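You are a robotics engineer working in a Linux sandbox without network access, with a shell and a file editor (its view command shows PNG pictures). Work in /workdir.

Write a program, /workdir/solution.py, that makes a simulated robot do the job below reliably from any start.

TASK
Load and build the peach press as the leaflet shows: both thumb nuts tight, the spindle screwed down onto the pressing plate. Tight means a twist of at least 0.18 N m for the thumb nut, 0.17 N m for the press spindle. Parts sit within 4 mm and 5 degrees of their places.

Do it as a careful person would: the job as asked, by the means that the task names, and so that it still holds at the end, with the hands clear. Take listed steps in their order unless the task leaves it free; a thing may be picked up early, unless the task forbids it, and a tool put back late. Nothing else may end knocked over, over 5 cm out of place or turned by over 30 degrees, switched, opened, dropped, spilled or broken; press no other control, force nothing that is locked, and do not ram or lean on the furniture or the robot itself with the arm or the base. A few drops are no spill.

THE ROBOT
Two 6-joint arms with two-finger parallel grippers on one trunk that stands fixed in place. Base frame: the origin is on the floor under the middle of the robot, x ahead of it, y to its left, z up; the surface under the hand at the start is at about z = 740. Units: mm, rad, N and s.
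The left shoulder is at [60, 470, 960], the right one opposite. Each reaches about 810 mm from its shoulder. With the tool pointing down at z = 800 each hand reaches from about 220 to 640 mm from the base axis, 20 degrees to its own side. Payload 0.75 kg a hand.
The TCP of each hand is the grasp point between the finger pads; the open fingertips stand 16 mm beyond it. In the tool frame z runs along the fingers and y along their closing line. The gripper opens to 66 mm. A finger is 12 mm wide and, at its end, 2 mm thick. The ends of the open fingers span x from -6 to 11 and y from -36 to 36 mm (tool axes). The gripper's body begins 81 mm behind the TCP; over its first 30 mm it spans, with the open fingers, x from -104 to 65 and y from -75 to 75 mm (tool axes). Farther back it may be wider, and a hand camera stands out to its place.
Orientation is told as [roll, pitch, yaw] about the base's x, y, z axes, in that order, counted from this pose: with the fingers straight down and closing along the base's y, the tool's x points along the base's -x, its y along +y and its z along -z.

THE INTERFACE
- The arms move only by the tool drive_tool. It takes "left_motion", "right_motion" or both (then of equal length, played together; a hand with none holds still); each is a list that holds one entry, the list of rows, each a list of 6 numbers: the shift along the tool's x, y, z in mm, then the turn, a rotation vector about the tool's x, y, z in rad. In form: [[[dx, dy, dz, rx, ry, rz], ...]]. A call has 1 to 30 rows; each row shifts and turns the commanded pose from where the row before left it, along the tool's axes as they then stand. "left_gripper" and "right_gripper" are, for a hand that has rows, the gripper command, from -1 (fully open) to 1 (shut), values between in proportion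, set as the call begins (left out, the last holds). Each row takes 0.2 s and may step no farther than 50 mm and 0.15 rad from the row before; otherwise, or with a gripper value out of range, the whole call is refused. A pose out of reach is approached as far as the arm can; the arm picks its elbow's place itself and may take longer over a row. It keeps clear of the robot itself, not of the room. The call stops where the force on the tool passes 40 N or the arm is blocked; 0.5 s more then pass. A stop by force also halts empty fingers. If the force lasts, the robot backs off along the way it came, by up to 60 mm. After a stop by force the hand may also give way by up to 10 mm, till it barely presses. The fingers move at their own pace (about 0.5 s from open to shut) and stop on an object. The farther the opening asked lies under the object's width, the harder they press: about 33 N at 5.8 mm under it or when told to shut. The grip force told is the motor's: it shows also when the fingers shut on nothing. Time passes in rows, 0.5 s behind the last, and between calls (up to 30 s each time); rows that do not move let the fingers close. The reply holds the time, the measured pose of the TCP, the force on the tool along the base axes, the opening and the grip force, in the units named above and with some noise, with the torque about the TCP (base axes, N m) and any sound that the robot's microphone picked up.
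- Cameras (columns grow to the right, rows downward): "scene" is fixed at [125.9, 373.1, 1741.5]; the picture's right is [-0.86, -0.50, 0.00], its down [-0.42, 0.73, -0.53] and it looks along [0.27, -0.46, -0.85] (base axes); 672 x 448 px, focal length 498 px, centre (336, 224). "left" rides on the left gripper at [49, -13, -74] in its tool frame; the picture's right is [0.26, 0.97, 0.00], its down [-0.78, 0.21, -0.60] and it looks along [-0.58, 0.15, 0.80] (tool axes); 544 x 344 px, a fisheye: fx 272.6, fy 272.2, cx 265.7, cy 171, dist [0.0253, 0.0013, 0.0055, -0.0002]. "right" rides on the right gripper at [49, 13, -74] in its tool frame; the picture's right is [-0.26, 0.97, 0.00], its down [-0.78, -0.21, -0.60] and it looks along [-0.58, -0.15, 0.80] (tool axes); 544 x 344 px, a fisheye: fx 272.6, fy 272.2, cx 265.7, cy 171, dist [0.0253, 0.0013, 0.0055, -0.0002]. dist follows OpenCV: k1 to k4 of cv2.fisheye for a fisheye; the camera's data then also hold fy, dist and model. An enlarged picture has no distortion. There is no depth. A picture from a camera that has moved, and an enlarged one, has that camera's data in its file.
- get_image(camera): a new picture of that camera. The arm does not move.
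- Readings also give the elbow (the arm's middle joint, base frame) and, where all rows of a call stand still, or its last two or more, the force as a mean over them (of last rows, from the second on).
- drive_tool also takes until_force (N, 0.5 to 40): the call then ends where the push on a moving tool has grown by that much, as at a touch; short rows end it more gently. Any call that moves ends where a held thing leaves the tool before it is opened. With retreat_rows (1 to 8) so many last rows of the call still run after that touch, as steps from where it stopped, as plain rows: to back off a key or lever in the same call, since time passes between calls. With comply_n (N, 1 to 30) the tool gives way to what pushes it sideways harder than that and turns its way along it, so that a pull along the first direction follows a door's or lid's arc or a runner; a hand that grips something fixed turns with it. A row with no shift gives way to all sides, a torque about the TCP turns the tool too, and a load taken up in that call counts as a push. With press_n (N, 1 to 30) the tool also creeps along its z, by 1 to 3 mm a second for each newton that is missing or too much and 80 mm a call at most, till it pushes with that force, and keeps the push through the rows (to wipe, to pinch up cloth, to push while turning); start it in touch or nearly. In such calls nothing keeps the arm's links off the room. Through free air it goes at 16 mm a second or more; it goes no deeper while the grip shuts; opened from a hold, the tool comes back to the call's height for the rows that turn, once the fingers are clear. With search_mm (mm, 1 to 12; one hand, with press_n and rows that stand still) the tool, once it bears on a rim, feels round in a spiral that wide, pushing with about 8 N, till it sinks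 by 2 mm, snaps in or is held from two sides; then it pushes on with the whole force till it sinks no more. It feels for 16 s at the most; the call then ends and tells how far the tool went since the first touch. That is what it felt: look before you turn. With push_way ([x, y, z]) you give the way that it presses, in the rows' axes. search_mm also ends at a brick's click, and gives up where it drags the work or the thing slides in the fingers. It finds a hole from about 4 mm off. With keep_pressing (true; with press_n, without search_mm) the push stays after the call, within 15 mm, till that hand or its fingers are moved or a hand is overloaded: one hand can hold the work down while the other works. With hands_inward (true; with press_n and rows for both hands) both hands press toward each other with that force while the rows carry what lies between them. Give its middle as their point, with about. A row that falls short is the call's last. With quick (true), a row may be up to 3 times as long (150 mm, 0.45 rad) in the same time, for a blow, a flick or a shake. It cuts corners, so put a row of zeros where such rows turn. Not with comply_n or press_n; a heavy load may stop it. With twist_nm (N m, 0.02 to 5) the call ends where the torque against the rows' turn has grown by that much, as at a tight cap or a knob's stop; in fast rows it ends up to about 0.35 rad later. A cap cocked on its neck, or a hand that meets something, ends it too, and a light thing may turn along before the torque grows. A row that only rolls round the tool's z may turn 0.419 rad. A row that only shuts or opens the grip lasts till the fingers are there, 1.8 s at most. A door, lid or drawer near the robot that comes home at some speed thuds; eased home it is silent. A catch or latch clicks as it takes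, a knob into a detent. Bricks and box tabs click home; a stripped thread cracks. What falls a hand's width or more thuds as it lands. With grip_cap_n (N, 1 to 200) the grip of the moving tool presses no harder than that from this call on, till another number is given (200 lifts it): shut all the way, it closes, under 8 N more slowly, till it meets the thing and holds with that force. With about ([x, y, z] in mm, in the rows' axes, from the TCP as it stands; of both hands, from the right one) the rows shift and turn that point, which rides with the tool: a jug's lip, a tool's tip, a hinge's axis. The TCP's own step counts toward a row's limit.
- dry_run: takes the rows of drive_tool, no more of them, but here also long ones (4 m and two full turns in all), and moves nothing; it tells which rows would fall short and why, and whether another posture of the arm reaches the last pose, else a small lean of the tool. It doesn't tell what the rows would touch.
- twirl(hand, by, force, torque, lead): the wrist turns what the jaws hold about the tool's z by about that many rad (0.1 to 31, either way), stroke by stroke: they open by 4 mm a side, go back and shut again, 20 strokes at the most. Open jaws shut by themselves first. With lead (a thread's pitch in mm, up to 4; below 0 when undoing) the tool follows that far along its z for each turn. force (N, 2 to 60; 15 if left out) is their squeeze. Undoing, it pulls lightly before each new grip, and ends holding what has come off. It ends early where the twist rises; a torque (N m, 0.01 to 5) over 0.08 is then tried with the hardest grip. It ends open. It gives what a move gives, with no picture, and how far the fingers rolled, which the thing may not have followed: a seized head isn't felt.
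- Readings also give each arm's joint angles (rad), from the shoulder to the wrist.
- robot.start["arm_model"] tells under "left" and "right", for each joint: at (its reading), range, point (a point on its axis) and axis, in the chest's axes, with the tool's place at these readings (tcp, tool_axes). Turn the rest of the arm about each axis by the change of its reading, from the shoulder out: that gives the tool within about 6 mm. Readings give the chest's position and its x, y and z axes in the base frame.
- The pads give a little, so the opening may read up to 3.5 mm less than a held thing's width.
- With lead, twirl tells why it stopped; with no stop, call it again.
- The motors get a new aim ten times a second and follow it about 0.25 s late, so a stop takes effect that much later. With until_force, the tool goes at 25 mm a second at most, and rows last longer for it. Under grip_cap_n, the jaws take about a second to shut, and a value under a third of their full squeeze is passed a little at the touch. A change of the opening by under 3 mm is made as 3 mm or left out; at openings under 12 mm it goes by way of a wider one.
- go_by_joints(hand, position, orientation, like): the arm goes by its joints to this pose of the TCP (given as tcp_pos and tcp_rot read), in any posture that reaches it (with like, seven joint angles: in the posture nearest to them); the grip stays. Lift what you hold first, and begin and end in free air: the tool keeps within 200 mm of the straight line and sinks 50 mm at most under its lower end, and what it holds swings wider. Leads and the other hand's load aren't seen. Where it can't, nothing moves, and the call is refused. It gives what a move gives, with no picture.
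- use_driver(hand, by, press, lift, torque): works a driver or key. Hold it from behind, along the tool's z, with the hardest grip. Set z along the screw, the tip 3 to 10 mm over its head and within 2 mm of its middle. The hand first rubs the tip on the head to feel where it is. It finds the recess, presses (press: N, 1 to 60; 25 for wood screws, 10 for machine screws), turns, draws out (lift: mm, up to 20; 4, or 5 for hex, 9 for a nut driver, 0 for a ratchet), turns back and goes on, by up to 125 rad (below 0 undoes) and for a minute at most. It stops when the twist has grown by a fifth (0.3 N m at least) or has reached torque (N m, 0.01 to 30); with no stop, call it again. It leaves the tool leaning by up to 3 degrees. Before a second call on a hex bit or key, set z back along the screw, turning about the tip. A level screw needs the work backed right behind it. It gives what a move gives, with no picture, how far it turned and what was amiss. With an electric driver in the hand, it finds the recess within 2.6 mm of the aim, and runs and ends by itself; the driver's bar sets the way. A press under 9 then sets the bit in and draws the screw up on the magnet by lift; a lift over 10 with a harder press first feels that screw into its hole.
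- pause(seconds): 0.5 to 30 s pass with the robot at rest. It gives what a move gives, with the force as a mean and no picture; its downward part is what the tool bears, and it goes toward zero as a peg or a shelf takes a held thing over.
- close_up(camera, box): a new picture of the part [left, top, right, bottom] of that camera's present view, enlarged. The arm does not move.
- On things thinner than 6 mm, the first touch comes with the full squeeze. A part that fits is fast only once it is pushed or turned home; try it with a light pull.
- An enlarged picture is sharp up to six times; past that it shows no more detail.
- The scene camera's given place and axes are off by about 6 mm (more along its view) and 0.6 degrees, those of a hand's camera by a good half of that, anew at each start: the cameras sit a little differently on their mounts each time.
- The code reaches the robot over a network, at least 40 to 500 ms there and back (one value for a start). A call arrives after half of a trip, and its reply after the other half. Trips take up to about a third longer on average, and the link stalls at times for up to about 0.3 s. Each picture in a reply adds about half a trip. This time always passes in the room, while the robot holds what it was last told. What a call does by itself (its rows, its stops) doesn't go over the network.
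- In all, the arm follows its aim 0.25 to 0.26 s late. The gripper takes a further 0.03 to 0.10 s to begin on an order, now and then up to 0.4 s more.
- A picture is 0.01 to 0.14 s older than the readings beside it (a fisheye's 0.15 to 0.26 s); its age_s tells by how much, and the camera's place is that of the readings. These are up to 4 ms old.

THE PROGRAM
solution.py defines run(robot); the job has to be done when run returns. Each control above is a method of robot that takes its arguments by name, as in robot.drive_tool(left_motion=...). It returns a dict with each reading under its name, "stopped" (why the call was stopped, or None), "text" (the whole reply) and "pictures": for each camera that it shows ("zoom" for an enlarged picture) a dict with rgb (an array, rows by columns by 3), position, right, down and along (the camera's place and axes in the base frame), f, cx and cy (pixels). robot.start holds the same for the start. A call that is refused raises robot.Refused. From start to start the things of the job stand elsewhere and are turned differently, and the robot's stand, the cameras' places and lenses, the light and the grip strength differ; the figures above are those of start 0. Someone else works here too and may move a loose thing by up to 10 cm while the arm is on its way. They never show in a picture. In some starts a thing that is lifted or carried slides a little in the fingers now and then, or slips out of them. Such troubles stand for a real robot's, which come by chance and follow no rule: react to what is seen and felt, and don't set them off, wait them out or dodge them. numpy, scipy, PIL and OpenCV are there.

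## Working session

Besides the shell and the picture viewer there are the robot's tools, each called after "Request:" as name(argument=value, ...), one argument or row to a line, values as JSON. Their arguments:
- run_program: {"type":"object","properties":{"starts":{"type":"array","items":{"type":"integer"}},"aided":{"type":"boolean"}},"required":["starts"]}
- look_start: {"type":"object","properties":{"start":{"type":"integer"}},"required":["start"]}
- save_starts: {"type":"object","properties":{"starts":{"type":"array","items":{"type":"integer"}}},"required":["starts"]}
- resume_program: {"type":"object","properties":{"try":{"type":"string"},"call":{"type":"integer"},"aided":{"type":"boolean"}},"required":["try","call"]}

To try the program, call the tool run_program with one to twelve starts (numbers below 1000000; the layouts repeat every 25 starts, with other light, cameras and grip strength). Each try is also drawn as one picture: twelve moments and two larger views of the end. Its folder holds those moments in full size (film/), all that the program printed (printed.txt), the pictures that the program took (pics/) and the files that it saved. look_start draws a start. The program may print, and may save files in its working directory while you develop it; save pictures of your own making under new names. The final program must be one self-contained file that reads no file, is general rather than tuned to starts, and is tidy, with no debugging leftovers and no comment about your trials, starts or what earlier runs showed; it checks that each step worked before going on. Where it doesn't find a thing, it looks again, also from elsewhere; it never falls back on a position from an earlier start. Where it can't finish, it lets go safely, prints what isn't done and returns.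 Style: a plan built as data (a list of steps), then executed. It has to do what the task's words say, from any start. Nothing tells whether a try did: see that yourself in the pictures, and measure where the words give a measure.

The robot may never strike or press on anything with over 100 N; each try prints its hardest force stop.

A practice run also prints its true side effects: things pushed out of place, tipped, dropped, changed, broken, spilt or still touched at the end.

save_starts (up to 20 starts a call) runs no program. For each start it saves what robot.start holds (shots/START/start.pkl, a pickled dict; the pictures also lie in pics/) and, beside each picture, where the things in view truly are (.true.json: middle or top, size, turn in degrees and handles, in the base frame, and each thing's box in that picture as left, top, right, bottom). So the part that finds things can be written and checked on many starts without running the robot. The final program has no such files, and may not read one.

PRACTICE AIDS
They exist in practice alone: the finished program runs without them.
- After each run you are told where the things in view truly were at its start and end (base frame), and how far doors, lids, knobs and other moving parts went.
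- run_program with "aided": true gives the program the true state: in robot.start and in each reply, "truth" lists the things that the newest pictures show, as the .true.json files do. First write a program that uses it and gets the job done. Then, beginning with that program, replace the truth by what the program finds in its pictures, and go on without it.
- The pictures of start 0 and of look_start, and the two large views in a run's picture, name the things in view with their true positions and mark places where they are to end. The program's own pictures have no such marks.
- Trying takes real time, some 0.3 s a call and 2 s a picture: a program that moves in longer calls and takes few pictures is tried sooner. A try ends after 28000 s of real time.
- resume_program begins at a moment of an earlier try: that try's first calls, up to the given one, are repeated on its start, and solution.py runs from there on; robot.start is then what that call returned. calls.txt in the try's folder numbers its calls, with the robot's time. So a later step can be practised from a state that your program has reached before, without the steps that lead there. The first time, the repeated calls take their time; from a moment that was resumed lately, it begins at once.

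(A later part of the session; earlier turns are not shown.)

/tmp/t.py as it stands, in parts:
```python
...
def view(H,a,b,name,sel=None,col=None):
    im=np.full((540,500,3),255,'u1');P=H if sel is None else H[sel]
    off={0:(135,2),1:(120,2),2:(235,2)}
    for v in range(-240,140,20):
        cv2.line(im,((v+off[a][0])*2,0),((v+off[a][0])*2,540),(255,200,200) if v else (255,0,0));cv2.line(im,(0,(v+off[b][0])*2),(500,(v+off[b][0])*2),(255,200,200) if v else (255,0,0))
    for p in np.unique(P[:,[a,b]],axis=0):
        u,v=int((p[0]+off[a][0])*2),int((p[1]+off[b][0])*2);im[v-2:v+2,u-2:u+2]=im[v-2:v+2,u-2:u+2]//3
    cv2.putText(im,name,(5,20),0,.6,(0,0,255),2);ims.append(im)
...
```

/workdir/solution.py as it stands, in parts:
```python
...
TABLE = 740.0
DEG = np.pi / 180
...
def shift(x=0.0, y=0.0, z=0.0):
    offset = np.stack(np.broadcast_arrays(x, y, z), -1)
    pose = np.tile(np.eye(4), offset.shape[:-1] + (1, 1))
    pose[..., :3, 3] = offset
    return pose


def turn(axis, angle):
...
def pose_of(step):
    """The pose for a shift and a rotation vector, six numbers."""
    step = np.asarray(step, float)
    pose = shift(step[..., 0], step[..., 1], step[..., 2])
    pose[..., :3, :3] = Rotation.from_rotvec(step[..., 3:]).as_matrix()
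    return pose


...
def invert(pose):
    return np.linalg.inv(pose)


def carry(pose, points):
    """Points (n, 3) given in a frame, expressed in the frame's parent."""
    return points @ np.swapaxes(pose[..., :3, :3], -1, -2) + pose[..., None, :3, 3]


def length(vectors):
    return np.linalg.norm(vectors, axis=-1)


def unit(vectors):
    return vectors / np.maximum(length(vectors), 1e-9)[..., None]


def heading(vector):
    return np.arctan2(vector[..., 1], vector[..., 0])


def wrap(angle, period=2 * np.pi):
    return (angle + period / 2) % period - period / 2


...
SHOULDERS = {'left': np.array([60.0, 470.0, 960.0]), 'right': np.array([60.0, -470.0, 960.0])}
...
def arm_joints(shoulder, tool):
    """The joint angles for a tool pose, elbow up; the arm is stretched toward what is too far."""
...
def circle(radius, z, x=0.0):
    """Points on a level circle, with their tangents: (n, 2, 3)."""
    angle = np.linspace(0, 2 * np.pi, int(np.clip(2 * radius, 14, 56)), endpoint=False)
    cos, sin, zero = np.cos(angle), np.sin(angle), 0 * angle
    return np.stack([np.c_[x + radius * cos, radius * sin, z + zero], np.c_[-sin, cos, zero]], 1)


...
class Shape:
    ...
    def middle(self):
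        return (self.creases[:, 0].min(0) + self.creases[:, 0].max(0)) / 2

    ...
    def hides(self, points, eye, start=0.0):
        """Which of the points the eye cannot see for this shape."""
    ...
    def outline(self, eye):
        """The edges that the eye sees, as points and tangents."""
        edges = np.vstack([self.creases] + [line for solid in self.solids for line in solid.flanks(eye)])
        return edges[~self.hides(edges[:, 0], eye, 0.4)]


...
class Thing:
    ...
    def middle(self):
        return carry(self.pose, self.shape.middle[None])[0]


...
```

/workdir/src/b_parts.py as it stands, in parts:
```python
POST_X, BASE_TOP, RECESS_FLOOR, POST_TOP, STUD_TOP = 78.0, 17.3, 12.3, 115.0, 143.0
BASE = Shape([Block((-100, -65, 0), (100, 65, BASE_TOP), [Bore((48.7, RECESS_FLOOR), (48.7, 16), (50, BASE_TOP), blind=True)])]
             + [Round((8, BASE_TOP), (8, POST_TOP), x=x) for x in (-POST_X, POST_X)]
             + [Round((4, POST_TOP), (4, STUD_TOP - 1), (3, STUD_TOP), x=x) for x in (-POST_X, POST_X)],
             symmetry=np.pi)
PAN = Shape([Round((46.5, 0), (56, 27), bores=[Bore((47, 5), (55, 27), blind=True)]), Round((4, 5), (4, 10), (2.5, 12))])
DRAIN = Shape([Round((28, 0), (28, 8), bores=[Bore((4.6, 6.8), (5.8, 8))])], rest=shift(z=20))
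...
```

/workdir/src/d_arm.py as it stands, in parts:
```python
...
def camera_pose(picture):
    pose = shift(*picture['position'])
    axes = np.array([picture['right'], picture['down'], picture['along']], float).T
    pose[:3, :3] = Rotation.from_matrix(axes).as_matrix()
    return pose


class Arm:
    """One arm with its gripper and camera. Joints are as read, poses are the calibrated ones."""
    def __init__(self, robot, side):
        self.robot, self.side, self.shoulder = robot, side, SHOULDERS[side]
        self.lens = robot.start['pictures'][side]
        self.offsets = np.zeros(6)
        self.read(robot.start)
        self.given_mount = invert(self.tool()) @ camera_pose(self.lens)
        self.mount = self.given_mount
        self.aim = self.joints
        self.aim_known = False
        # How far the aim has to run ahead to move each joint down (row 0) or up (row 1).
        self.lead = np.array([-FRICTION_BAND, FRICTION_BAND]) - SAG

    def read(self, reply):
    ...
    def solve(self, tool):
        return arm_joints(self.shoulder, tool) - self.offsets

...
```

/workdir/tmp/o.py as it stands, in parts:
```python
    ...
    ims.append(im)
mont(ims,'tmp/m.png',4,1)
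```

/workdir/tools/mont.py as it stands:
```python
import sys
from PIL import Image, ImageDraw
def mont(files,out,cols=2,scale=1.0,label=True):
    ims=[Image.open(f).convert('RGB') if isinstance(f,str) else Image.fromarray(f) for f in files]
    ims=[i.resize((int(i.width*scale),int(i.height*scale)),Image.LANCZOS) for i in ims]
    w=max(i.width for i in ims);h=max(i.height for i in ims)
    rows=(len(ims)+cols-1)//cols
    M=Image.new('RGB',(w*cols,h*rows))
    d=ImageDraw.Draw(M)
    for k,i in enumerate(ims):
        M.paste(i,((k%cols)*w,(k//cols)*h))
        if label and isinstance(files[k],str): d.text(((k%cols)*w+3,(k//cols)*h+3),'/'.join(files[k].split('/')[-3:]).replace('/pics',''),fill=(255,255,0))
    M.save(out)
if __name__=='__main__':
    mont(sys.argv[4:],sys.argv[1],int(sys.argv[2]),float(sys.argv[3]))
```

Request:
run_program(
  starts=[3,4,6,10,12,13,14,16,17,18],
  aided=true,
)

```text
start 3: the program ran to its end; ended at 182 s after 100 calls; force stops 0; side effects: none; picture: runs/014_start3/film.png
truly, at the start (base frame, mm): press base middle [375.0, -105.0, 811.0], turned -73.0 degrees; juice pan middle [347.0, 135.0, 753.0], turned -53.0 degrees; drain plate middle [541.0, 257.0, 764.0], turned -106.0 degrees; press sleeve middle [328.0, 329.0, 773.0], turned 61.0 degrees; peach ring middle [260.0, -309.0, 752.0], turned -57.0 degrees; divider plate middle [565.0, 339.0, 762.0], turned -106.0 degrees; peach ring middle [302.0, -373.0, 752.0], turned -57.0 degrees; pressing plate middle [517.0, 176.0, 779.0], turned -106.0 degrees; cross bar middle [584.0, -100.0, 748.0], turned -83.0 degrees; thumb nut middle [669.0, -239.0, 748.0], turned -50.0 degrees; thumb nut middle [238.0, -40.0, 748.0], turned 82.0 degrees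; press spindle middle [449.0, -286.0, 756.0], turned 102.0 degrees; spindle rest middle [507.0, -360.0, 760.0], turned -90.0 degrees; fruit dish middle [281.0, -341.0, 744.0], turned -57.0 degrees
truly, at the end (base frame, mm): press base middle [375.0, -105.0, 811.0], turned -73.0 degrees; juice pan middle [347.0, 135.0, 753.0], turned -53.0 degrees; drain plate middle [541.0, 257.0, 764.0], turned -106.0 degrees; press sleeve middle [328.0, 329.0, 773.0], turned 61.0 degrees; peach ring middle [260.0, -309.0, 752.0], turned -57.0 degrees; divider plate middle [565.0, 339.0, 762.0], turned -106.0 degrees; peach ring middle [302.0, -373.0, 752.0], turned -57.0 degrees; pressing plate middle [517.0, 176.0, 779.0], turned -106.0 degrees; cross bar middle [584.0, -100.0, 748.0], turned -83.0 degrees; thumb nut middle [669.0, -239.0, 748.0], turned -50.0 degrees; thumb nut middle [212.0, -123.0, 748.0], turned 83.0 degrees; press spindle middle [449.0, -286.0, 756.0], turned 102.0 degrees; spindle rest middle [507.0, -360.0, 760.0], turned -90.0 degrees; fruit dish middle [281.0, -341.0, 744.0], turned -57.0 degrees; plate board middle [541.0, 257.0, 750.0], turned -106.0 degrees

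start 4: the program ran to its end; ended at 223 s after 100 calls; force stops 0; side effects: none; picture: runs/014_start4/film.png
truly, at the start (base frame, mm): press base middle [467.0, -108.0, 811.0], turned 178.0 degrees; juice pan middle [307.0, 330.0, 753.0], turned 11.0 degrees; drain plate middle [493.0, 275.0, 764.0], turned -72.0 degrees; press sleeve middle [358.0, 85.0, 773.0], turned -165.0 degrees; peach ring middle [277.0, -364.0, 752.0], turned -96.0 degrees; divider plate middle [467.0, 356.0, 762.0], turned -72.0 degrees; peach ring middle [269.0, -440.0, 752.0], turned -96.0 degrees; pressing plate middle [520.0, 194.0, 779.0], turned -72.0 degrees; cross bar middle [605.0, -364.0, 763.0], turned -123.0 degrees; thumb nut middle [265.0, -232.0, 748.0], turned -10.0 degrees; thumb nut middle [449.0, -355.0, 748.0], turned -141.0 degrees; press spindle middle [398.0, -516.0, 756.0], turned -175.0 degrees; plate board middle [493.0, 275.0, 750.0], turned -72.0 degrees; fruit dish middle [273.0, -402.0, 744.0], turned -96.0 degrees; spindle rest middle [581.0, -361.0, 760.0], turned -73.0 degrees; leaflet middle [745.0, 15.0, 873.0], turned -94.0 degrees
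truly, at the end (base frame, mm): press base middle [467.0, -108.0, 811.0], turned 178.0 degrees; juice pan middle [307.0, 330.0, 753.0], turned 11.0 degrees; drain plate middle [493.0, 275.0, 764.0], turned -72.0 degrees; press sleeve middle [358.0, 85.0, 773.0], turned -165.0 degrees; peach ring middle [277.0, -364.0, 752.0], turned -96.0 degrees; divider plate middle [467.0, 356.0, 762.0], turned -72.0 degrees; peach ring middle [269.0, -440.0, 752.0], turned -96.0 degrees; pressing plate middle [520.0, 194.0, 779.0], turned -72.0 degrees; cross bar middle [605.0, -364.0, 763.0], turned -123.0 degrees; thumb nut middle [265.0, -232.0, 748.0], turned -10.0 degrees; thumb nut middle [449.0, -355.0, 748.0], turned -141.0 degrees; press spindle middle [398.0, -516.0, 756.0], turned -175.0 degrees; fruit dish middle [273.0, -402.0, 744.0], turned -96.0 degrees; plate board middle [493.0, 275.0, 750.0], turned -72.0 degrees; spindle rest middle [581.0, -361.0, 760.0], turned -73.0 degrees

start 6: the program ran to its end; ended at 191 s after 100 calls; force stops 0; side effects: none; picture: runs/014_start6/film.png
truly, at the start (base frame, mm): press base middle [511.0, 11.0, 811.0], turned 83.0 degrees; juice pan middle [417.0, 200.0, 753.0], turned -80.0 degrees; drain plate middle [574.0, 281.0, 764.0], turned -107.0 degrees; press sleeve middle [421.0, 443.0, 773.0], turned 161.0 degrees; peach ring middle [314.0, -225.0, 752.0], turned -84.0 degrees; divider plate middle [599.0, 362.0, 762.0], turned -107.0 degrees; peach ring middle [322.0, -300.0, 752.0], turned -84.0 degrees; pressing plate middle [548.0, 200.0, 779.0], turned -107.0 degrees; cross bar middle [501.0, -279.0, 752.0], turned 124.0 degrees; thumb nut middle [740.0, -402.0, 748.0], turned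 16.0 degrees; thumb nut middle [446.0, -476.0, 748.0], turned 153.0 degrees; press spindle middle [358.0, -404.0, 756.0], turned 178.0 degrees; fruit dish middle [318.0, -263.0, 744.0], turned -84.0 degrees; plate board middle [574.0, 281.0, 750.0], turned -107.0 degrees; spindle rest middle [563.0, -351.0, 760.0], turned -92.0 degrees
truly, at the end (base frame, mm): press base middle [511.0, 11.0, 811.0], turned 83.0 degrees; juice pan middle [417.0, 200.0, 753.0], turned -80.0 degrees; drain plate middle [574.0, 281.0, 764.0], turned -107.0 degrees; press sleeve middle [421.0, 443.0, 773.0], turned 161.0 degrees; peach ring middle [314.0, -225.0, 752.0], turned -84.0 degrees; divider plate middle [599.0, 362.0, 762.0], turned -107.0 degrees; peach ring middle [322.0, -300.0, 752.0], turned -84.0 degrees; pressing plate middle [548.0, 200.0, 779.0], turned -107.0 degrees; cross bar middle [501.0, -279.0, 752.0], turned 124.0 degrees; thumb nut middle [740.0, -402.0, 748.0], turned 16.0 degrees; thumb nut middle [446.0, -476.0, 748.0], turned 153.0 degrees; press spindle middle [358.0, -404.0, 756.0], turned 178.0 degrees; spindle rest middle [563.0, -351.0, 760.0], turned -92.0 degrees; fruit dish middle [318.0, -263.0, 744.0], turned -84.0 degrees; plate board middle [574.0, 281.0, 750.0], turned -107.0 degrees

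start 10: the program ran to its end; ended at 217 s after 100 calls; force stops 0; side effects: none; picture: runs/014_start10/film.png
truly, at the start (base frame, mm): press base middle [329.0, -138.0, 811.0], turned -143.0 degrees; juice pan middle [280.0, 102.0, 753.0], turned 177.0 degrees; drain plate middle [502.0, 264.0, 764.0], turned -106.0 degrees; press sleeve middle [278.0, 243.0, 773.0], turned -175.0 degrees; peach ring middle [296.0, -369.0, 752.0], turned -88.0 degrees; divider plate middle [525.0, 346.0, 762.0], turned -106.0 degrees; peach ring middle [298.0, -445.0, 752.0], turned -88.0 degrees; pressing plate middle [478.0, 182.0, 779.0], turned -106.0 degrees; cross bar middle [606.0, -96.0, 748.0], turned 119.0 degrees; thumb nut middle [506.0, -306.0, 748.0], turned 48.0 degrees; thumb nut middle [414.0, -308.0, 748.0], turned 8.0 degrees; press spindle middle [605.0, -366.0, 758.0], turned 52.0 degrees; fruit dish middle [297.0, -407.0, 744.0], turned -88.0 degrees; spindle rest middle [600.0, -315.0, 760.0], turned -79.0 degrees; plate board middle [502.0, 264.0, 750.0], turned -106.0 degrees; leaflet middle [781.0, -60.0, 873.0], turned -90.0 degrees
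truly, at the end (base frame, mm): press base middle [329.0, -138.0, 811.0], turned -143.0 degrees; juice pan middle [280.0, 102.0, 753.0], turned 177.0 degrees; drain plate middle [502.0, 264.0, 764.0], turned -106.0 degrees; press sleeve middle [278.0, 243.0, 773.0], turned -175.0 degrees; peach ring middle [296.0, -369.0, 752.0], turned -88.0 degrees; divider plate middle [525.0, 346.0, 762.0], turned -106.0 degrees; peach ring middle [298.0, -445.0, 752.0], turned -88.0 degrees; pressing plate middle [478.0, 182.0, 779.0], turned -106.0 degrees; cross bar middle [606.0, -96.0, 748.0], turned 119.0 degrees; thumb nut middle [506.0, -306.0, 748.0], turned 48.0 degrees; thumb nut middle [414.0, -308.0, 748.0], turned 8.0 degrees; press spindle middle [605.0, -366.0, 758.0], turned 52.0 degrees; fruit dish middle [297.0, -407.0, 744.0], turned -88.0 degrees; plate board middle [502.0, 264.0, 750.0], turned -106.0 degrees; spindle rest middle [600.0, -315.0, 760.0], turned -79.0 degrees

start 12: the program ran to its end; ended at 177 s after 101 calls; force stops 0; side effects: none; picture: runs/014_start12/film.png
truly, at the start (base frame, mm): press base middle [308.0, -139.0, 811.0], turned 175.0 degrees; juice pan middle [352.0, 47.0, 753.0], turned -5.0 degrees; drain plate middle [581.0, 259.0, 764.0], turned -89.0 degrees; press sleeve middle [297.0, 332.0, 773.0], turned 2.0 degrees; peach ring middle [385.0, -404.0, 752.0], turned -115.0 degrees; divider plate middle [579.0, 344.0, 762.0], turned -89.0 degrees; peach ring middle [353.0, -473.0, 752.0], turned -115.0 degrees; pressing plate middle [582.0, 174.0, 779.0], turned -89.0 degrees; cross bar middle [306.0, -446.0, 753.0], turned 67.0 degrees; thumb nut middle [542.0, -40.0, 748.0], turned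 -129.0 degrees; thumb nut middle [618.0, -93.0, 748.0], turned -64.0 degrees; press spindle middle [589.0, -280.0, 756.0], turned 148.0 degrees; plate board middle [581.0, 259.0, 750.0], turned -89.0 degrees; fruit dish middle [369.0, -438.0, 744.0], turned -115.0 degrees
truly, at the end (base frame, mm): press base middle [308.0, -139.0, 811.0], turned 175.0 degrees; juice pan middle [352.0, 47.0, 753.0], turned -5.0 degrees; drain plate middle [581.0, 259.0, 764.0], turned -89.0 degrees; press sleeve middle [297.0, 332.0, 773.0], turned 2.0 degrees; peach ring middle [385.0, -404.0, 752.0], turned -115.0 degrees; divider plate middle [579.0, 344.0, 762.0], turned -89.0 degrees; peach ring middle [353.0, -473.0, 752.0], turned -115.0 degrees; pressing plate middle [582.0, 174.0, 779.0], turned -89.0 degrees; cross bar middle [306.0, -446.0, 753.0], turned 67.0 degrees; thumb nut middle [542.0, -40.0, 748.0], turned -129.0 degrees; thumb nut middle [618.0, -93.0, 748.0], turned -64.0 degrees; press spindle middle [589.0, -280.0, 756.0], turned 148.0 degrees; fruit dish middle [369.0, -438.0, 744.0], turned -115.0 degrees; spindle rest middle [507.0, -360.0, 760.0], turned -90.0 degrees; plate board middle [581.0, 259.0, 750.0], turned -89.0 degrees

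start 13: the program ran to its end; ended at 166 s after 98 calls; force stops 0; side effects: none; picture: runs/014_start13/film.png
truly, at the start (base frame, mm): press base middle [402.0, 21.0, 811.0], turned -167.0 degrees; juice pan middle [375.0, 265.0, 753.0], turned 115.0 degrees; drain plate middle [579.0, 219.0, 764.0], turned -86.0 degrees; press sleeve middle [381.0, 401.0, 773.0], turned -90.0 degrees; peach ring middle [306.0, -286.0, 752.0], turned -95.0 degrees; divider plate middle [574.0, 304.0, 762.0], turned -86.0 degrees; peach ring middle [300.0, -362.0, 752.0], turned -95.0 degrees; pressing plate middle [585.0, 135.0, 779.0], turned -86.0 degrees; cross bar middle [624.0, -294.0, 758.0], turned 159.0 degrees; thumb nut middle [508.0, -108.0, 748.0], turned 40.0 degrees; thumb nut middle [461.0, -290.0, 748.0], turned -56.0 degrees; press spindle middle [308.0, -488.0, 756.0], turned -32.0 degrees; plate board middle [579.0, 219.0, 750.0], turned -86.0 degrees; fruit dish middle [303.0, -324.0, 744.0], turned -95.0 degrees
truly, at the end (base frame, mm): press base middle [402.0, 21.0, 811.0], turned -167.0 degrees; juice pan middle [375.0, 265.0, 753.0], turned 115.0 degrees; drain plate middle [579.0, 219.0, 764.0], turned -86.0 degrees; press sleeve middle [381.0, 401.0, 773.0], turned -90.0 degrees; peach ring middle [306.0, -286.0, 752.0], turned -95.0 degrees; divider plate middle [574.0, 304.0, 762.0], turned -86.0 degrees; peach ring middle [300.0, -362.0, 752.0], turned -95.0 degrees; pressing plate middle [585.0, 135.0, 779.0], turned -86.0 degrees; cross bar middle [624.0, -294.0, 758.0], turned 159.0 degrees; thumb nut middle [508.0, -108.0, 748.0], turned 40.0 degrees; thumb nut middle [461.0, -290.0, 748.0], turned -56.0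 degrees; press spindle middle [308.0, -488.0, 756.0], turned -32.0 degrees; fruit dish middle [303.0, -324.0, 744.0], turned -95.0 degrees; spindle rest middle [603.0, -241.0, 760.0], turned -84.0 degrees; plate board middle [579.0, 219.0, 750.0], turned -86.0 degrees

start 14: the program ran to its end; ended at 201 s after 100 calls; force stops 0; side effects: none; picture: runs/014_start14/film.png
truly, at the start (base frame, mm): press base middle [551.0, -25.0, 811.0], turned -112.0 degrees; juice pan middle [346.0, 168.0, 753.0], turned 134.0 degrees; drain plate middle [532.0, 307.0, 764.0], turned -93.0 degrees; press sleeve middle [335.0, 333.0, 773.0], turned -101.0 degrees; peach ring middle [337.0, -272.0, 752.0], turned -90.0 degrees; divider plate middle [536.0, 392.0, 762.0], turned -93.0 degrees; peach ring middle [337.0, -348.0, 752.0], turned -90.0 degrees; pressing plate middle [528.0, 223.0, 779.0], turned -93.0 degrees; cross bar middle [435.0, -370.0, 748.0], turned -77.0 degrees; thumb nut middle [322.0, -453.0, 748.0], turned -42.0 degrees; thumb nut middle [253.0, -322.0, 748.0], turned -33.0 degrees; press spindle middle [624.0, -290.0, 771.0], turned 117.0 degrees; fruit dish middle [337.0, -310.0, 744.0], turned -90.0 degrees; spindle rest middle [612.0, -332.0, 760.0], turned -93.0 degrees; plate board middle [532.0, 307.0, 750.0], turned -93.0 degrees
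truly, at the end (base frame, mm): press base middle [551.0, -25.0, 811.0], turned -112.0 degrees; juice pan middle [346.0, 168.0, 753.0], turned 134.0 degrees; drain plate middle [532.0, 307.0, 764.0], turned -93.0 degrees; press sleeve middle [335.0, 333.0, 773.0], turned -101.0 degrees; peach ring middle [337.0, -272.0, 752.0], turned -90.0 degrees; divider plate middle [536.0, 392.0, 762.0], turned -93.0 degrees; peach ring middle [337.0, -348.0, 752.0], turned -90.0 degrees; pressing plate middle [528.0, 223.0, 779.0], turned -93.0 degrees; cross bar middle [435.0, -370.0, 748.0], turned -77.0 degrees; thumb nut middle [322.0, -453.0, 748.0], turned -42.0 degrees; thumb nut middle [253.0, -322.0, 748.0], turned -33.0 degrees; press spindle middle [624.0, -290.0, 771.0], turned 117.0 degrees; fruit dish middle [337.0, -310.0, 744.0], turned -90.0 degrees; plate board middle [532.0, 307.0, 750.0], turned -93.0 degrees; spindle rest middle [612.0, -332.0, 760.0], turned -93.0 degrees

start 16: the program ran to its end; ended at 180 s after 100 calls; force stops 0; side effects: none; picture: runs/014_start16/film.png
truly, at the start (base frame, mm): press base middle [489.0, -26.0, 811.0], turned 81.0 degrees; juice pan middle [414.0, 207.0, 753.0], turned 25.0 degrees; drain plate middle [598.0, 315.0, 764.0], turned -118.0 degrees; press sleeve middle [397.0, 402.0, 773.0], turned -177.0 degrees; peach ring middle [319.0, -261.0, 752.0], turned -105.0 degrees; divider plate middle [638.0, 391.0, 762.0], turned -118.0 degrees; peach ring middle [300.0, -335.0, 752.0], turned -105.0 degrees; pressing plate middle [559.0, 240.0, 779.0], turned -118.0 degrees; cross bar middle [348.0, -391.0, 752.0], turned 52.0 degrees; thumb nut middle [363.0, -75.0, 748.0],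 turned -122.0 degrees; thumb nut middle [611.0, 50.0, 748.0], turned 153.0 degrees; press spindle middle [657.0, -380.0, 756.0], turned 7.0 degrees; fruit dish middle [310.0, -298.0, 744.0], turned -105.0 degrees; plate board middle [598.0, 315.0, 750.0], turned -118.0 degrees; spindle rest middle [557.0, -310.0, 760.0], turned -90.0 degrees
truly, at the end (base frame, mm): press base middle [489.0, -26.0, 811.0], turned 81.0 degrees; juice pan middle [414.0, 207.0, 753.0], turned 25.0 degrees; drain plate middle [598.0, 315.0, 764.0], turned -118.0 degrees; press sleeve middle [397.0, 402.0, 773.0], turned -177.0 degrees; peach ring middle [319.0, -261.0, 752.0], turned -105.0 degrees; divider plate middle [638.0, 391.0, 762.0], turned -118.0 degrees; peach ring middle [300.0, -335.0, 752.0], turned -105.0 degrees; pressing plate middle [559.0, 240.0, 779.0], turned -118.0 degrees; cross bar middle [348.0, -391.0, 752.0], turned 52.0 degrees; thumb nut middle [363.0, -75.0, 748.0], turned -122.0 degrees; thumb nut middle [611.0, 50.0, 748.0], turned 153.0 degrees; press spindle middle [657.0, -380.0, 756.0], turned 7.0 degrees; fruit dish middle [310.0, -298.0, 744.0], turned -105.0 degrees; spindle rest middle [557.0, -310.0, 760.0], turned -90.0 degrees; plate board middle [598.0, 315.0, 750.0], turned -118.0 degrees
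no look thumb nut
no look peach ring
no look cross bar

start 17: the program ran to its end; ended at 177 s after 101 calls; force stops 0; side effects: none; picture: runs/014_start17/film.png
truly, at the start (base frame, mm): press base middle [543.0, -23.0, 811.0], turned 104.0 degrees; juice pan middle [300.0, 84.0, 753.0], turned -47.0 degrees; drain plate middle [504.0, 235.0, 764.0], turned -93.0 degrees; press sleeve middle [401.0, 383.0, 773.0], turned 174.0 degrees; peach ring middle [268.0, -359.0, 752.0], turned -79.0 degrees; divider plate middle [508.0, 320.0, 762.0], turned -93.0 degrees; peach ring middle [283.0, -433.0, 752.0], turned -79.0 degrees; pressing plate middle [500.0, 150.0, 779.0], turned -93.0 degrees; cross bar middle [513.0, -335.0, 758.0], turned -169.0 degrees; thumb nut middle [309.0, -147.0, 748.0], turned 90.0 degrees; thumb nut middle [375.0, -127.0, 748.0], turned 161.0 degrees; press spindle middle [666.0, -518.0, 756.0], turned -134.0 degrees; fruit dish middle [276.0, -396.0, 744.0], turned -79.0 degrees; spindle rest middle [434.0, -400.0, 760.0], turned -100.0 degrees; plate board middle [504.0, 235.0, 750.0], turned -93.0 degrees
truly, at the end (base frame, mm): press base middle [543.0, -23.0, 811.0], turned 104.0 degrees; juice pan middle [300.0, 84.0, 753.0], turned -47.0 degrees; drain plate middle [504.0, 235.0, 764.0], turned -93.0 degrees; press sleeve middle [401.0, 383.0, 773.0], turned 174.0 degrees; peach ring middle [268.0, -359.0, 752.0], turned -79.0 degrees; divider plate middle [508.0, 320.0, 762.0], turned -93.0 degrees; peach ring middle [283.0, -433.0, 752.0], turned -79.0 degrees; pressing plate middle [500.0, 150.0, 779.0], turned -93.0 degrees; cross bar middle [513.0, -335.0, 758.0], turned -169.0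 degrees; thumb nut middle [309.0, -147.0, 748.0], turned 90.0 degrees; thumb nut middle [375.0, -127.0, 748.0], turned 161.0 degrees; press spindle middle [666.0, -518.0, 756.0], turned -134.0 degrees; spindle rest middle [434.0, -400.0, 760.0], turned -100.0 degrees; fruit dish middle [276.0, -396.0, 744.0], turned -79.0 degrees; plate board middle [504.0, 235.0, 750.0], turned -93.0 degrees

start 18: the program ran to its end; ended at 149 s after 94 calls; force stops 0; side effects: none; picture: runs/014_start18/film.png
truly, at the start (base frame, mm): press base middle [635.0, -190.0, 811.0], turned -158.0 degrees; juice pan middle [370.0, -265.0, 753.0], turned -18.0 degrees; drain plate middle [519.0, 73.0, 764.0], turned -84.0 degrees; press sleeve middle [398.0, 265.0, 773.0], turned -144.0 degrees; peach ring middle [393.0, -414.0, 752.0], turned -92.0 degrees; divider plate middle [510.0, 157.0, 762.0], turned -84.0 degrees; peach ring middle [390.0, -489.0, 752.0], turned -92.0 degrees; pressing plate middle [528.0, -12.0, 779.0], turned -84.0 degrees; cross bar middle [503.0, -416.0, 748.0], turned -109.0 degrees; thumb nut middle [369.0, -121.0, 748.0], turned 146.0 degrees; thumb nut middle [667.0, -499.0, 748.0], turned 66.0 degrees; press spindle middle [385.0, -622.0, 756.0], turned -147.0 degrees; fruit dish middle [391.0, -452.0, 744.0], turned -92.0 degrees; plate board middle [519.0, 73.0, 750.0], turned -84.0 degrees; spindle rest middle [607.0, -460.0, 760.0], turned -90.0 degrees
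truly, at the end (base frame, mm): press base middle [635.0, -190.0, 811.0], turned -158.0 degrees; juice pan middle [370.0, -265.0, 753.0], turned -18.0 degrees; drain plate middle [519.0, 73.0, 764.0], turned -84.0 degrees; press sleeve middle [398.0, 265.0, 773.0], turned -144.0 degrees; peach ring middle [393.0, -414.0, 752.0], turned -92.0 degrees; divider plate middle [510.0, 157.0, 762.0], turned -84.0 degrees; peach ring middle [390.0, -489.0, 752.0], turned -92.0 degrees; pressing plate middle [528.0, -12.0, 779.0], turned -84.0 degrees; cross bar middle [503.0, -416.0, 748.0], turned -109.0 degrees; thumb nut middle [369.0, -121.0, 748.0], turned 146.0 degrees; thumb nut middle [667.0, -499.0, 748.0], turned 66.0 degrees; press spindle middle [385.0, -622.0, 756.0], turned -147.0 degrees; fruit dish middle [391.0, -452.0, 744.0], turned -92.0 degrees; spindle rest middle [607.0, -460.0, 760.0], turned -90.0 degrees
no look press base
no look thumb nut
```

```bash
cd /workdir
cat > src/c_vision.py <<'E'

# ---------------------------------------------------------------- seeing

DIRECTIONS = 8
WOOD = np.array([0.22, -0.42, 0.0])
#COLOURS


class View:
    """An enlarged picture from a hand camera, with the arm's state when it was taken."""

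    def __init__(self, picture, arm):
        self.rgb, self.arm, self.opening = picture['rgb'], arm, arm.opening
        self.focal, self.centre = picture['f'], np.array([picture['cx'], picture['cy']])
        self.size = np.array(self.rgb.shape[1::-1])
        self.joints = arm_joints(arm.shoulder, camera_pose(picture) @ invert(arm.given_mount))
        self.paints = {}

    @property
    def tool(self):
        return self.arm.tool(self.joints)

    @property
    def pose(self):
        return self.tool @ self.arm.mount

    def project(self, points):
        """The pixels of points in the camera's frame."""
        return points[..., :2] * (self.focal / np.maximum(points[..., 2:], 5.0)) + self.centre

    def sample(self, picture, pixels, *layer):
        column, row = np.moveaxis(np.clip(pixels + 0.5, 0, self.size - 1).astype(np.int32), -1, 0)
        return picture[(*layer, row, column)]

    @cached_property
    def free(self):
        """Where the picture is not covered by the fingers; its border counts as covered."""
        free = np.pad(np.ones(self.size[::-1] - 8, np.uint8), 4)
        for side in (-1, 1):
            corners = FINGER_CORNERS * [1, side, 1] + [0, side * self.opening / 2, 0]
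            hull = cv2.convexHull(self.project(carry(invert(self.arm.mount), corners)).astype(np.int32))
            cv2.fillConvexPoly(free, hull, 0)
            cv2.polylines(free, [hull], True, 0, int(self.focal * self.arm.mount_doubt / 45) + 3)
        return free > 0

    @cached_property
    def tones(self):
        return cv2.GaussianBlur(np.log(self.rgb.astype(np.float32) + 20), (0, 0), 0.9)

    @cached_property
    def edge_gaps(self):
        """For each direction of edge, every pixel's distance to the nearest such edge."""
        smooth = cv2.GaussianBlur(self.tones, (0, 0), 0.7)
        dx, dy = cv2.Sobel(smooth, -1, 1, 0) / 8, cv2.Sobel(smooth, -1, 0, 1) / 8
        xx, xy, yy = (dx * dx).sum(2), (dx * dy).sum(2), (dy * dy).sum(2)
        strength, angle = np.sqrt(xx + yy), np.arctan2(2 * xy, xx - yy) / 2
        faint = 1e4 * np.clip(3 * np.median(strength), 0.012, 0.03)
        across = [(1e4 * strength * part(angle)).astype(np.int16) for part in (np.cos, np.sin)]
        edges = cv2.Canny(*across, faint, 1.5 * faint, L2gradient=True) > 0
        return np.array([cv2.distanceTransform((~edges | (np.abs(wrap(angle - way, np.pi)) > 0.33)).astype(np.uint8),
                                               cv2.DIST_L2, 3) for way in np.arange(DIRECTIONS) * np.pi / DIRECTIONS])

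    @cached_property
    def colours(self):
        """Redness, blueness and brightness, as logarithms."""
        red, green, blue = np.moveaxis(np.log(cv2.GaussianBlur(self.rgb, (0, 0), 1.0).astype(np.float32) + 4), 2, 0)
        return np.dstack([red - green, blue - green, np.maximum(red, green)])

    def paint(self, name):
        """How well each pixel has a named colour, from 0 to 1."""
        if name not in self.paints:
            low, high = np.array(COLOURS[name], np.float32).T
            colours = self.colours - (self.arm.table_colour - WOOD).astype(np.float32)
            beyond = np.maximum(low - colours, colours - high) / np.float32([0.08, 0.08, 0.3])
            self.paints[name] = np.clip(1 - beyond.max(2), 0, 1)
        return self.paints[name]

    def nearest_edges(self, pixels, normals, reach):
        """How far along the normals the likeliest edges lie, and how strong they are."""
        offsets = np.arange(-reach - 1.5, reach + 1.6, 0.5)
        lines = pixels[:, None] + offsets[:, None] * normals[:, None]
        tones = sum(cv2.remap(self.tones, (lines + aside * normals[:, None, ::-1] * [1, -1]).astype(np.float32), None,
                              cv2.INTER_LINEAR, borderMode=cv2.BORDER_REPLICATE) for aside in (-1.5, 0, 1.5)) / 3
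        slope, offsets = length(tones[:, 2:] - tones[:, :-2]), offsets[2:-2]
        before, peak, after = slope[:, :-2], slope[:, 1:-1], slope[:, 2:]
        merit = ((peak > before) & (peak >= after)) * np.minimum(peak, 0.12) * np.exp(-(offsets / reach) ** 2)
        best = np.arange(len(pixels)), merit.argmax(1)
        fraction = (before - after)[best] / np.minimum((before - 2 * peak + after)[best], -1e-6)
        return offsets[best[1]] + 0.25 * np.clip(fraction, -1, 1), np.where(merit[best] > 0, peak[best], 0)


class Sketch:
    """The edges and coloured spots of a shape that a view should show with the shape near a pose."""

    def __init__(self, view, shape, pose, others=(), masked=True):
        self.view, self.from_base = view, invert(view.pose)
        eye = view.pose[:3, 3]
        local_eye = carry(invert(pose), eye[None])[0]

        def shown(points):
            world = carry(pose, points)
            seen = view.sample(view.free, view.project(carry(self.from_base, world))) | (not masked)
            for other in others:
                frame = invert(other.pose)
                seen &= ~other.shape.hides(carry(frame, world), carry(frame, eye[None])[0], 1.0)
            return seen

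        edges = shape.outline(local_eye)
        seen = shown(edges[:, 0])
        self.edges, self.share = edges[seen], seen.mean()
        self.spots = [(name, spots[shown(spots) & ~shape.hides(spots, local_eye, 0.4)]) for name, spots in shape.paints]

    def pixels(self, poses, points):
        return self.view.project(carry(self.from_base @ poses, points))

    def lines(self, poses, every=1):
        """The pixels of the edge points and the edges' normals there."""
        points, tangents = np.swapaxes(self.edges[::every], 0, 1)
        pixels = self.pixels(poses, points)
        return pixels, (self.pixels(poses, points + 0.1 * tangents) - pixels)[..., ::-1] * [-1, 1]

    def edge_score(self, poses, width, every=1):
        pixels, normals = self.lines(poses, every)
        ways = np.round(heading(normals) * (DIRECTIONS / np.pi)).astype(np.int32) % DIRECTIONS
        gaps = self.view.sample(self.view.edge_gaps, pixels, ways)
        return np.maximum(1 - (gaps / width) ** 2, 0).sum(-1) / max(gaps.shape[-1], 1)

    def paint_score(self, poses):
        scores = [self.view.sample(self.view.paint(name), self.pixels(poses, spots)).mean(-1)
                  for name, spots in self.spots if len(spots)]
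        return np.mean(scores, 0) if scores else np.ones(poses.shape[:-2])

    def match(self, pose, reach):
        """Pairs the edge points with edges in the picture; gives the weighted misses for any pose."""
        pixels, normals = self.lines(pose)
        normals = unit(normals)
        offsets, strength = self.view.nearest_edges(pixels, normals, reach)
        found = pixels + offsets[:, None] * normals
        weights = np.sqrt(np.clip((strength - 0.012) / 0.08, 0, 1))
        return lambda poses: ((self.pixels(poses, self.edges[:, 0]) - found) * normals).sum(-1) * weights


@dataclass
class Fit:
    pose: np.ndarray
    edges: float = 0.0
    paint: float = 0.0
    share: float = 0.0


def fit(view, shape, guess, spread, others=(), masked=True):
    """The pose near a guess at which a shape best matches a view.

    `spread` is the doubt in the guess: three shifts and three turns along the base's axes.
    """
    spread = np.maximum(np.array(spread, float), 1e-5)
    pivot = shift(*carry(guess, shape.middle[None])[0])
    random = np.random.default_rng(0)

    def posed(steps):
        return pivot @ pose_of(steps * spread) @ invert(pivot) @ guess

    sketch = Sketch(view, shape, guess, others, masked)
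    if len(sketch.edges) < 16:
        return Fit(guess)
    slope = (sketch.pixels(posed(1e-3 * np.eye(6)), sketch.edges[:, 0]) - sketch.pixels(guess, sketch.edges[:, 0])) / 1e-3
    effect = np.einsum('inu,jnu->ij', slope, slope) / len(sketch.edges)
    blur = np.sqrt(np.trace(effect) / 3)
    steps = np.vstack([np.zeros(6), random.normal(size=(int(np.clip(300 * blur, 600, 5000)), 6))])
    while blur > 0.8:
        poses = posed(steps)
        merit = (sketch.edge_score(poses, 1.5 + 0.35 * blur, len(sketch.edges) // (60 if blur > 4 else 140) + 1)
                 + 0.7 * sketch.paint_score(poses) - 0.004 * (steps ** 2).sum(1))
        parents = steps[np.argsort(-merit)[:30]]
        if blur > 5:
            sketch = Sketch(view, shape, posed(parents[0]), others, masked)
            if len(sketch.edges) < 16:
                return Fit(guess)
        blur *= 0.7
        scatter = np.linalg.cholesky(np.linalg.inv(effect / (0.3 * blur) ** 2 + 6 * np.eye(6)))
        steps = np.vstack([parents, np.repeat(parents, 18, 0) + random.normal(size=(540, 6)) @ scatter.T])
    step = steps[0]
    for reach in (3.5, 2.5, 2.0):
        sketch = Sketch(view, shape, posed(step), others, masked)
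        if len(sketch.edges) < 16:
            return Fit(guess)
        misses = sketch.match(posed(step), reach)
        for _ in range(4):
            miss = misses(posed(step))
            slope = (misses(posed(step + 1e-3 * np.eye(6))) - miss) / 1e-3
            weighted = slope * 0.5 / (1 + (miss / 0.6) ** 2)
            step = step - np.linalg.solve(weighted @ slope.T + np.eye(6), weighted @ miss + step)
    pose = posed(step)
    return Fit(pose, sketch.edge_score(pose, 2.5), sketch.paint_score(pose), sketch.share)

E
cat > src/c_colours.py <<'E'
COLOURS = {'green': ((-1.5, -0.14), (-0.5, 0.05), (-2.5, 0.2))}
FINGER_CORNERS = np.array([(x, y, z) for z, low, high, thick in ((16, -3, 8, 2), (0, -8, 13, 9), (-29, -21, 22, 22), (-48, -28, 28, 28))
                           for x in (low, high) for y in (0, thick)], float)
E
python3 - <<'E'
s=open('/workdir/src/d_arm.py').read()
s=s.replace("        self.mount = self.given_mount\n","        self.mount, self.mount_doubt = self.given_mount, 6.0\n        self.table_colour = None\n")
open('/workdir/src/d_arm.py','w').write(s)
s=open('/workdir/src/b_parts.py').read()
s=s.replace("             symmetry=np.pi)\nPAN","             paints=[('green', np.array([(x, y, BASE_TOP) for x in (-94, -60, -20, 20, 60, 94) for y in (-59, -30, 30, 59)]))],\n             symmetry=np.pi)\nPAN")
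open('/workdir/src/b_parts.py','w').write(s)
E
cat > tools/build.py <<'E'
import sys,glob,re
def source(extra=()):
    R=lambda f:open('/workdir/src/'+f).read()
    files=sorted(f.split('/')[-1] for f in glob.glob('/workdir/src/*.py'))
    s=''.join(R(f) for f in files if f not in('b_parts.py','c_colours.py'))
    s=s.replace('#SHAPES\n',R('b_parts.py')).replace('#COLOURS\n',R('c_colours.py'))
    s=re.sub(r'\n{4,}','\n\n\n',s).rstrip('\n')+'\n'
    return s+''.join('\n\n'+open(f).read() for f in extra)
if __name__=='__main__':
    s=source(sys.argv[1:]);compile(s,'solution.py','exec');open('/workdir/solution.py','w').write(s)
E
cat > tools/dev.py <<'E'
import sys,glob,pickle,time,types
sys.path.insert(0,'/workdir/tools')
from build import source
from mont import mont
open('/workdir/tmp/lib.py','w').write(source());sys.path.insert(0,'/workdir/tmp')
from lib import *
np.set_printoptions(precision=2,suppress=True,linewidth=200)
DATA={int(f.split('start')[1].split('/')[0]):f for f in sorted(glob.glob('/workdir/runs/01[34]*/data.pkl'))}
def load(s,cal=True):
    D=pickle.load(open(DATA[s],'rb'));st=dict(D['start']);st['pictures']=D['lens'];rb=types.SimpleNamespace(start=st)
    arms={k:Arm(rb,k) for k in SHOULDERS};V=[]
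    for sh in D['shots'][1:]:
        p=dict(sh['pic']);p['rgb']=cv2.imdecode(p['png'],1);a=arms[sh['side']];a.opening=sh['opening'];v=View(p,a);v.tag=sh['tag'];v.info=sh;V.append(v)
    for a in arms.values():
        a.table_colour=np.median(np.vstack([v.colours[60:300:4,100:440:4].reshape(-1,3) for v in V if v.arm is a and v.tag=='survey']),0)
    if cal:
        C=pickle.load(open(f'/workdir/tmp/cal{s}.pkl','rb'))
        for k,a in arms.items():a.offsets,a.mount=C[k];a.mount_doubt=1.
        D['base']=C['base']
    return D,arms,V
def truth(D,name): return [t for t in D['truth'] if t['name']==name]
def tpose(t): return shift(*t['centre'][:2],TABLE)@turn('z',t['yaw']*DEG)
def draw(v,shape,pose,s=1,others=(),masked=True,im=None,col=(255,0,255)):
    if im is None: im=cv2.resize(v.rgb,None,fx=s,fy=s,interpolation=cv2.INTER_CUBIC)
    k=Sketch(v,shape,pose,others,masked)
    for u,w in k.pixels(pose,k.edges[:,0]):
        if abs(u)<2000 and abs(w)<2000: cv2.circle(im,(int(((u+.5)*s-.5)*16),int(((w+.5)*s-.5)*16)),18,col,-1,cv2.LINE_AA,4)
    return im
E
cat > tmp/t1.py <<'E'
exec(open('/workdir/tools/dev.py').read())
for s in (0,4,18):
    D,arms,V=load(s,False);G=tpose(truth(D,'press base')[0]);t=time.time();o=[];ims=[]
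    for v in V:
        if v.tag!='base':continue
        d=length(v.pose[:3,3]-G[:3,3]);f=fit(v,BASE,G,[d*.05]*3+[.05]*3);o.append((f.edges,f.paint));ims.append(draw(v,BASE,f.pose))
    print(s,time.time()-t,[a.table_colour for a in arms.values()]);print(np.array(o).T)
mont(ims[:2]+[np.uint8(255*(V[3].edge_gaps.min(0)>0))[...,None].repeat(3,2),np.uint8(255*(V[20].edge_gaps.min(0)>0))[...,None].repeat(3,2)],'tmp/m.png',4,.8)
E
python3 tmp/t1.py
```

```text
0 9.580838441848755 [array([ 0.17, -0.29,  5.32], dtype=float32), array([ 0.17, -0.33,  5.06], dtype=float32)]
[[0.81 0.83 0.88 0.77 0.75 0.77 0.87 0.82 0.83 0.86 0.85 0.85 0.85 0.76 0.85 0.81 0.83 0.81]
 [1.   1.   0.8  1.   1.   1.   0.99 1.   1.   0.84 0.81 0.96 0.93 1.   0.66 1.   0.9  0.85]]
4 7.737278938293457 [array([ 0.18, -0.31,  5.27], dtype=float32), array([ 0.22, -0.34,  4.88], dtype=float32)]
[[0.86 0.76 0.82 0.79 0.83 0.83 0.79 0.9  0.84 0.83 0.82 0.82 0.78 0.76 0.8  0.86]
 [0.76 1.   1.   1.   1.   1.   0.96 0.76 0.77 0.78 0.73 0.9  1.   1.   0.99 0.78]]
18 8.34807801246643 [array([ 0.17, -0.24,  5.14], dtype=float32), array([ 0.13, -0.23,  4.93], dtype=float32)]
[[0.73 0.77 0.8  0.74 0.72 0.74 0.75 0.79 0.86 0.83 0.88 0.82 0.86 0.78 0.83 0.88]
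 [1.   1.   1.   1.   1.   1.   0.95 1.   0.74 1.   0.84 1.   0.86 1.   0.98 0.75]]
```

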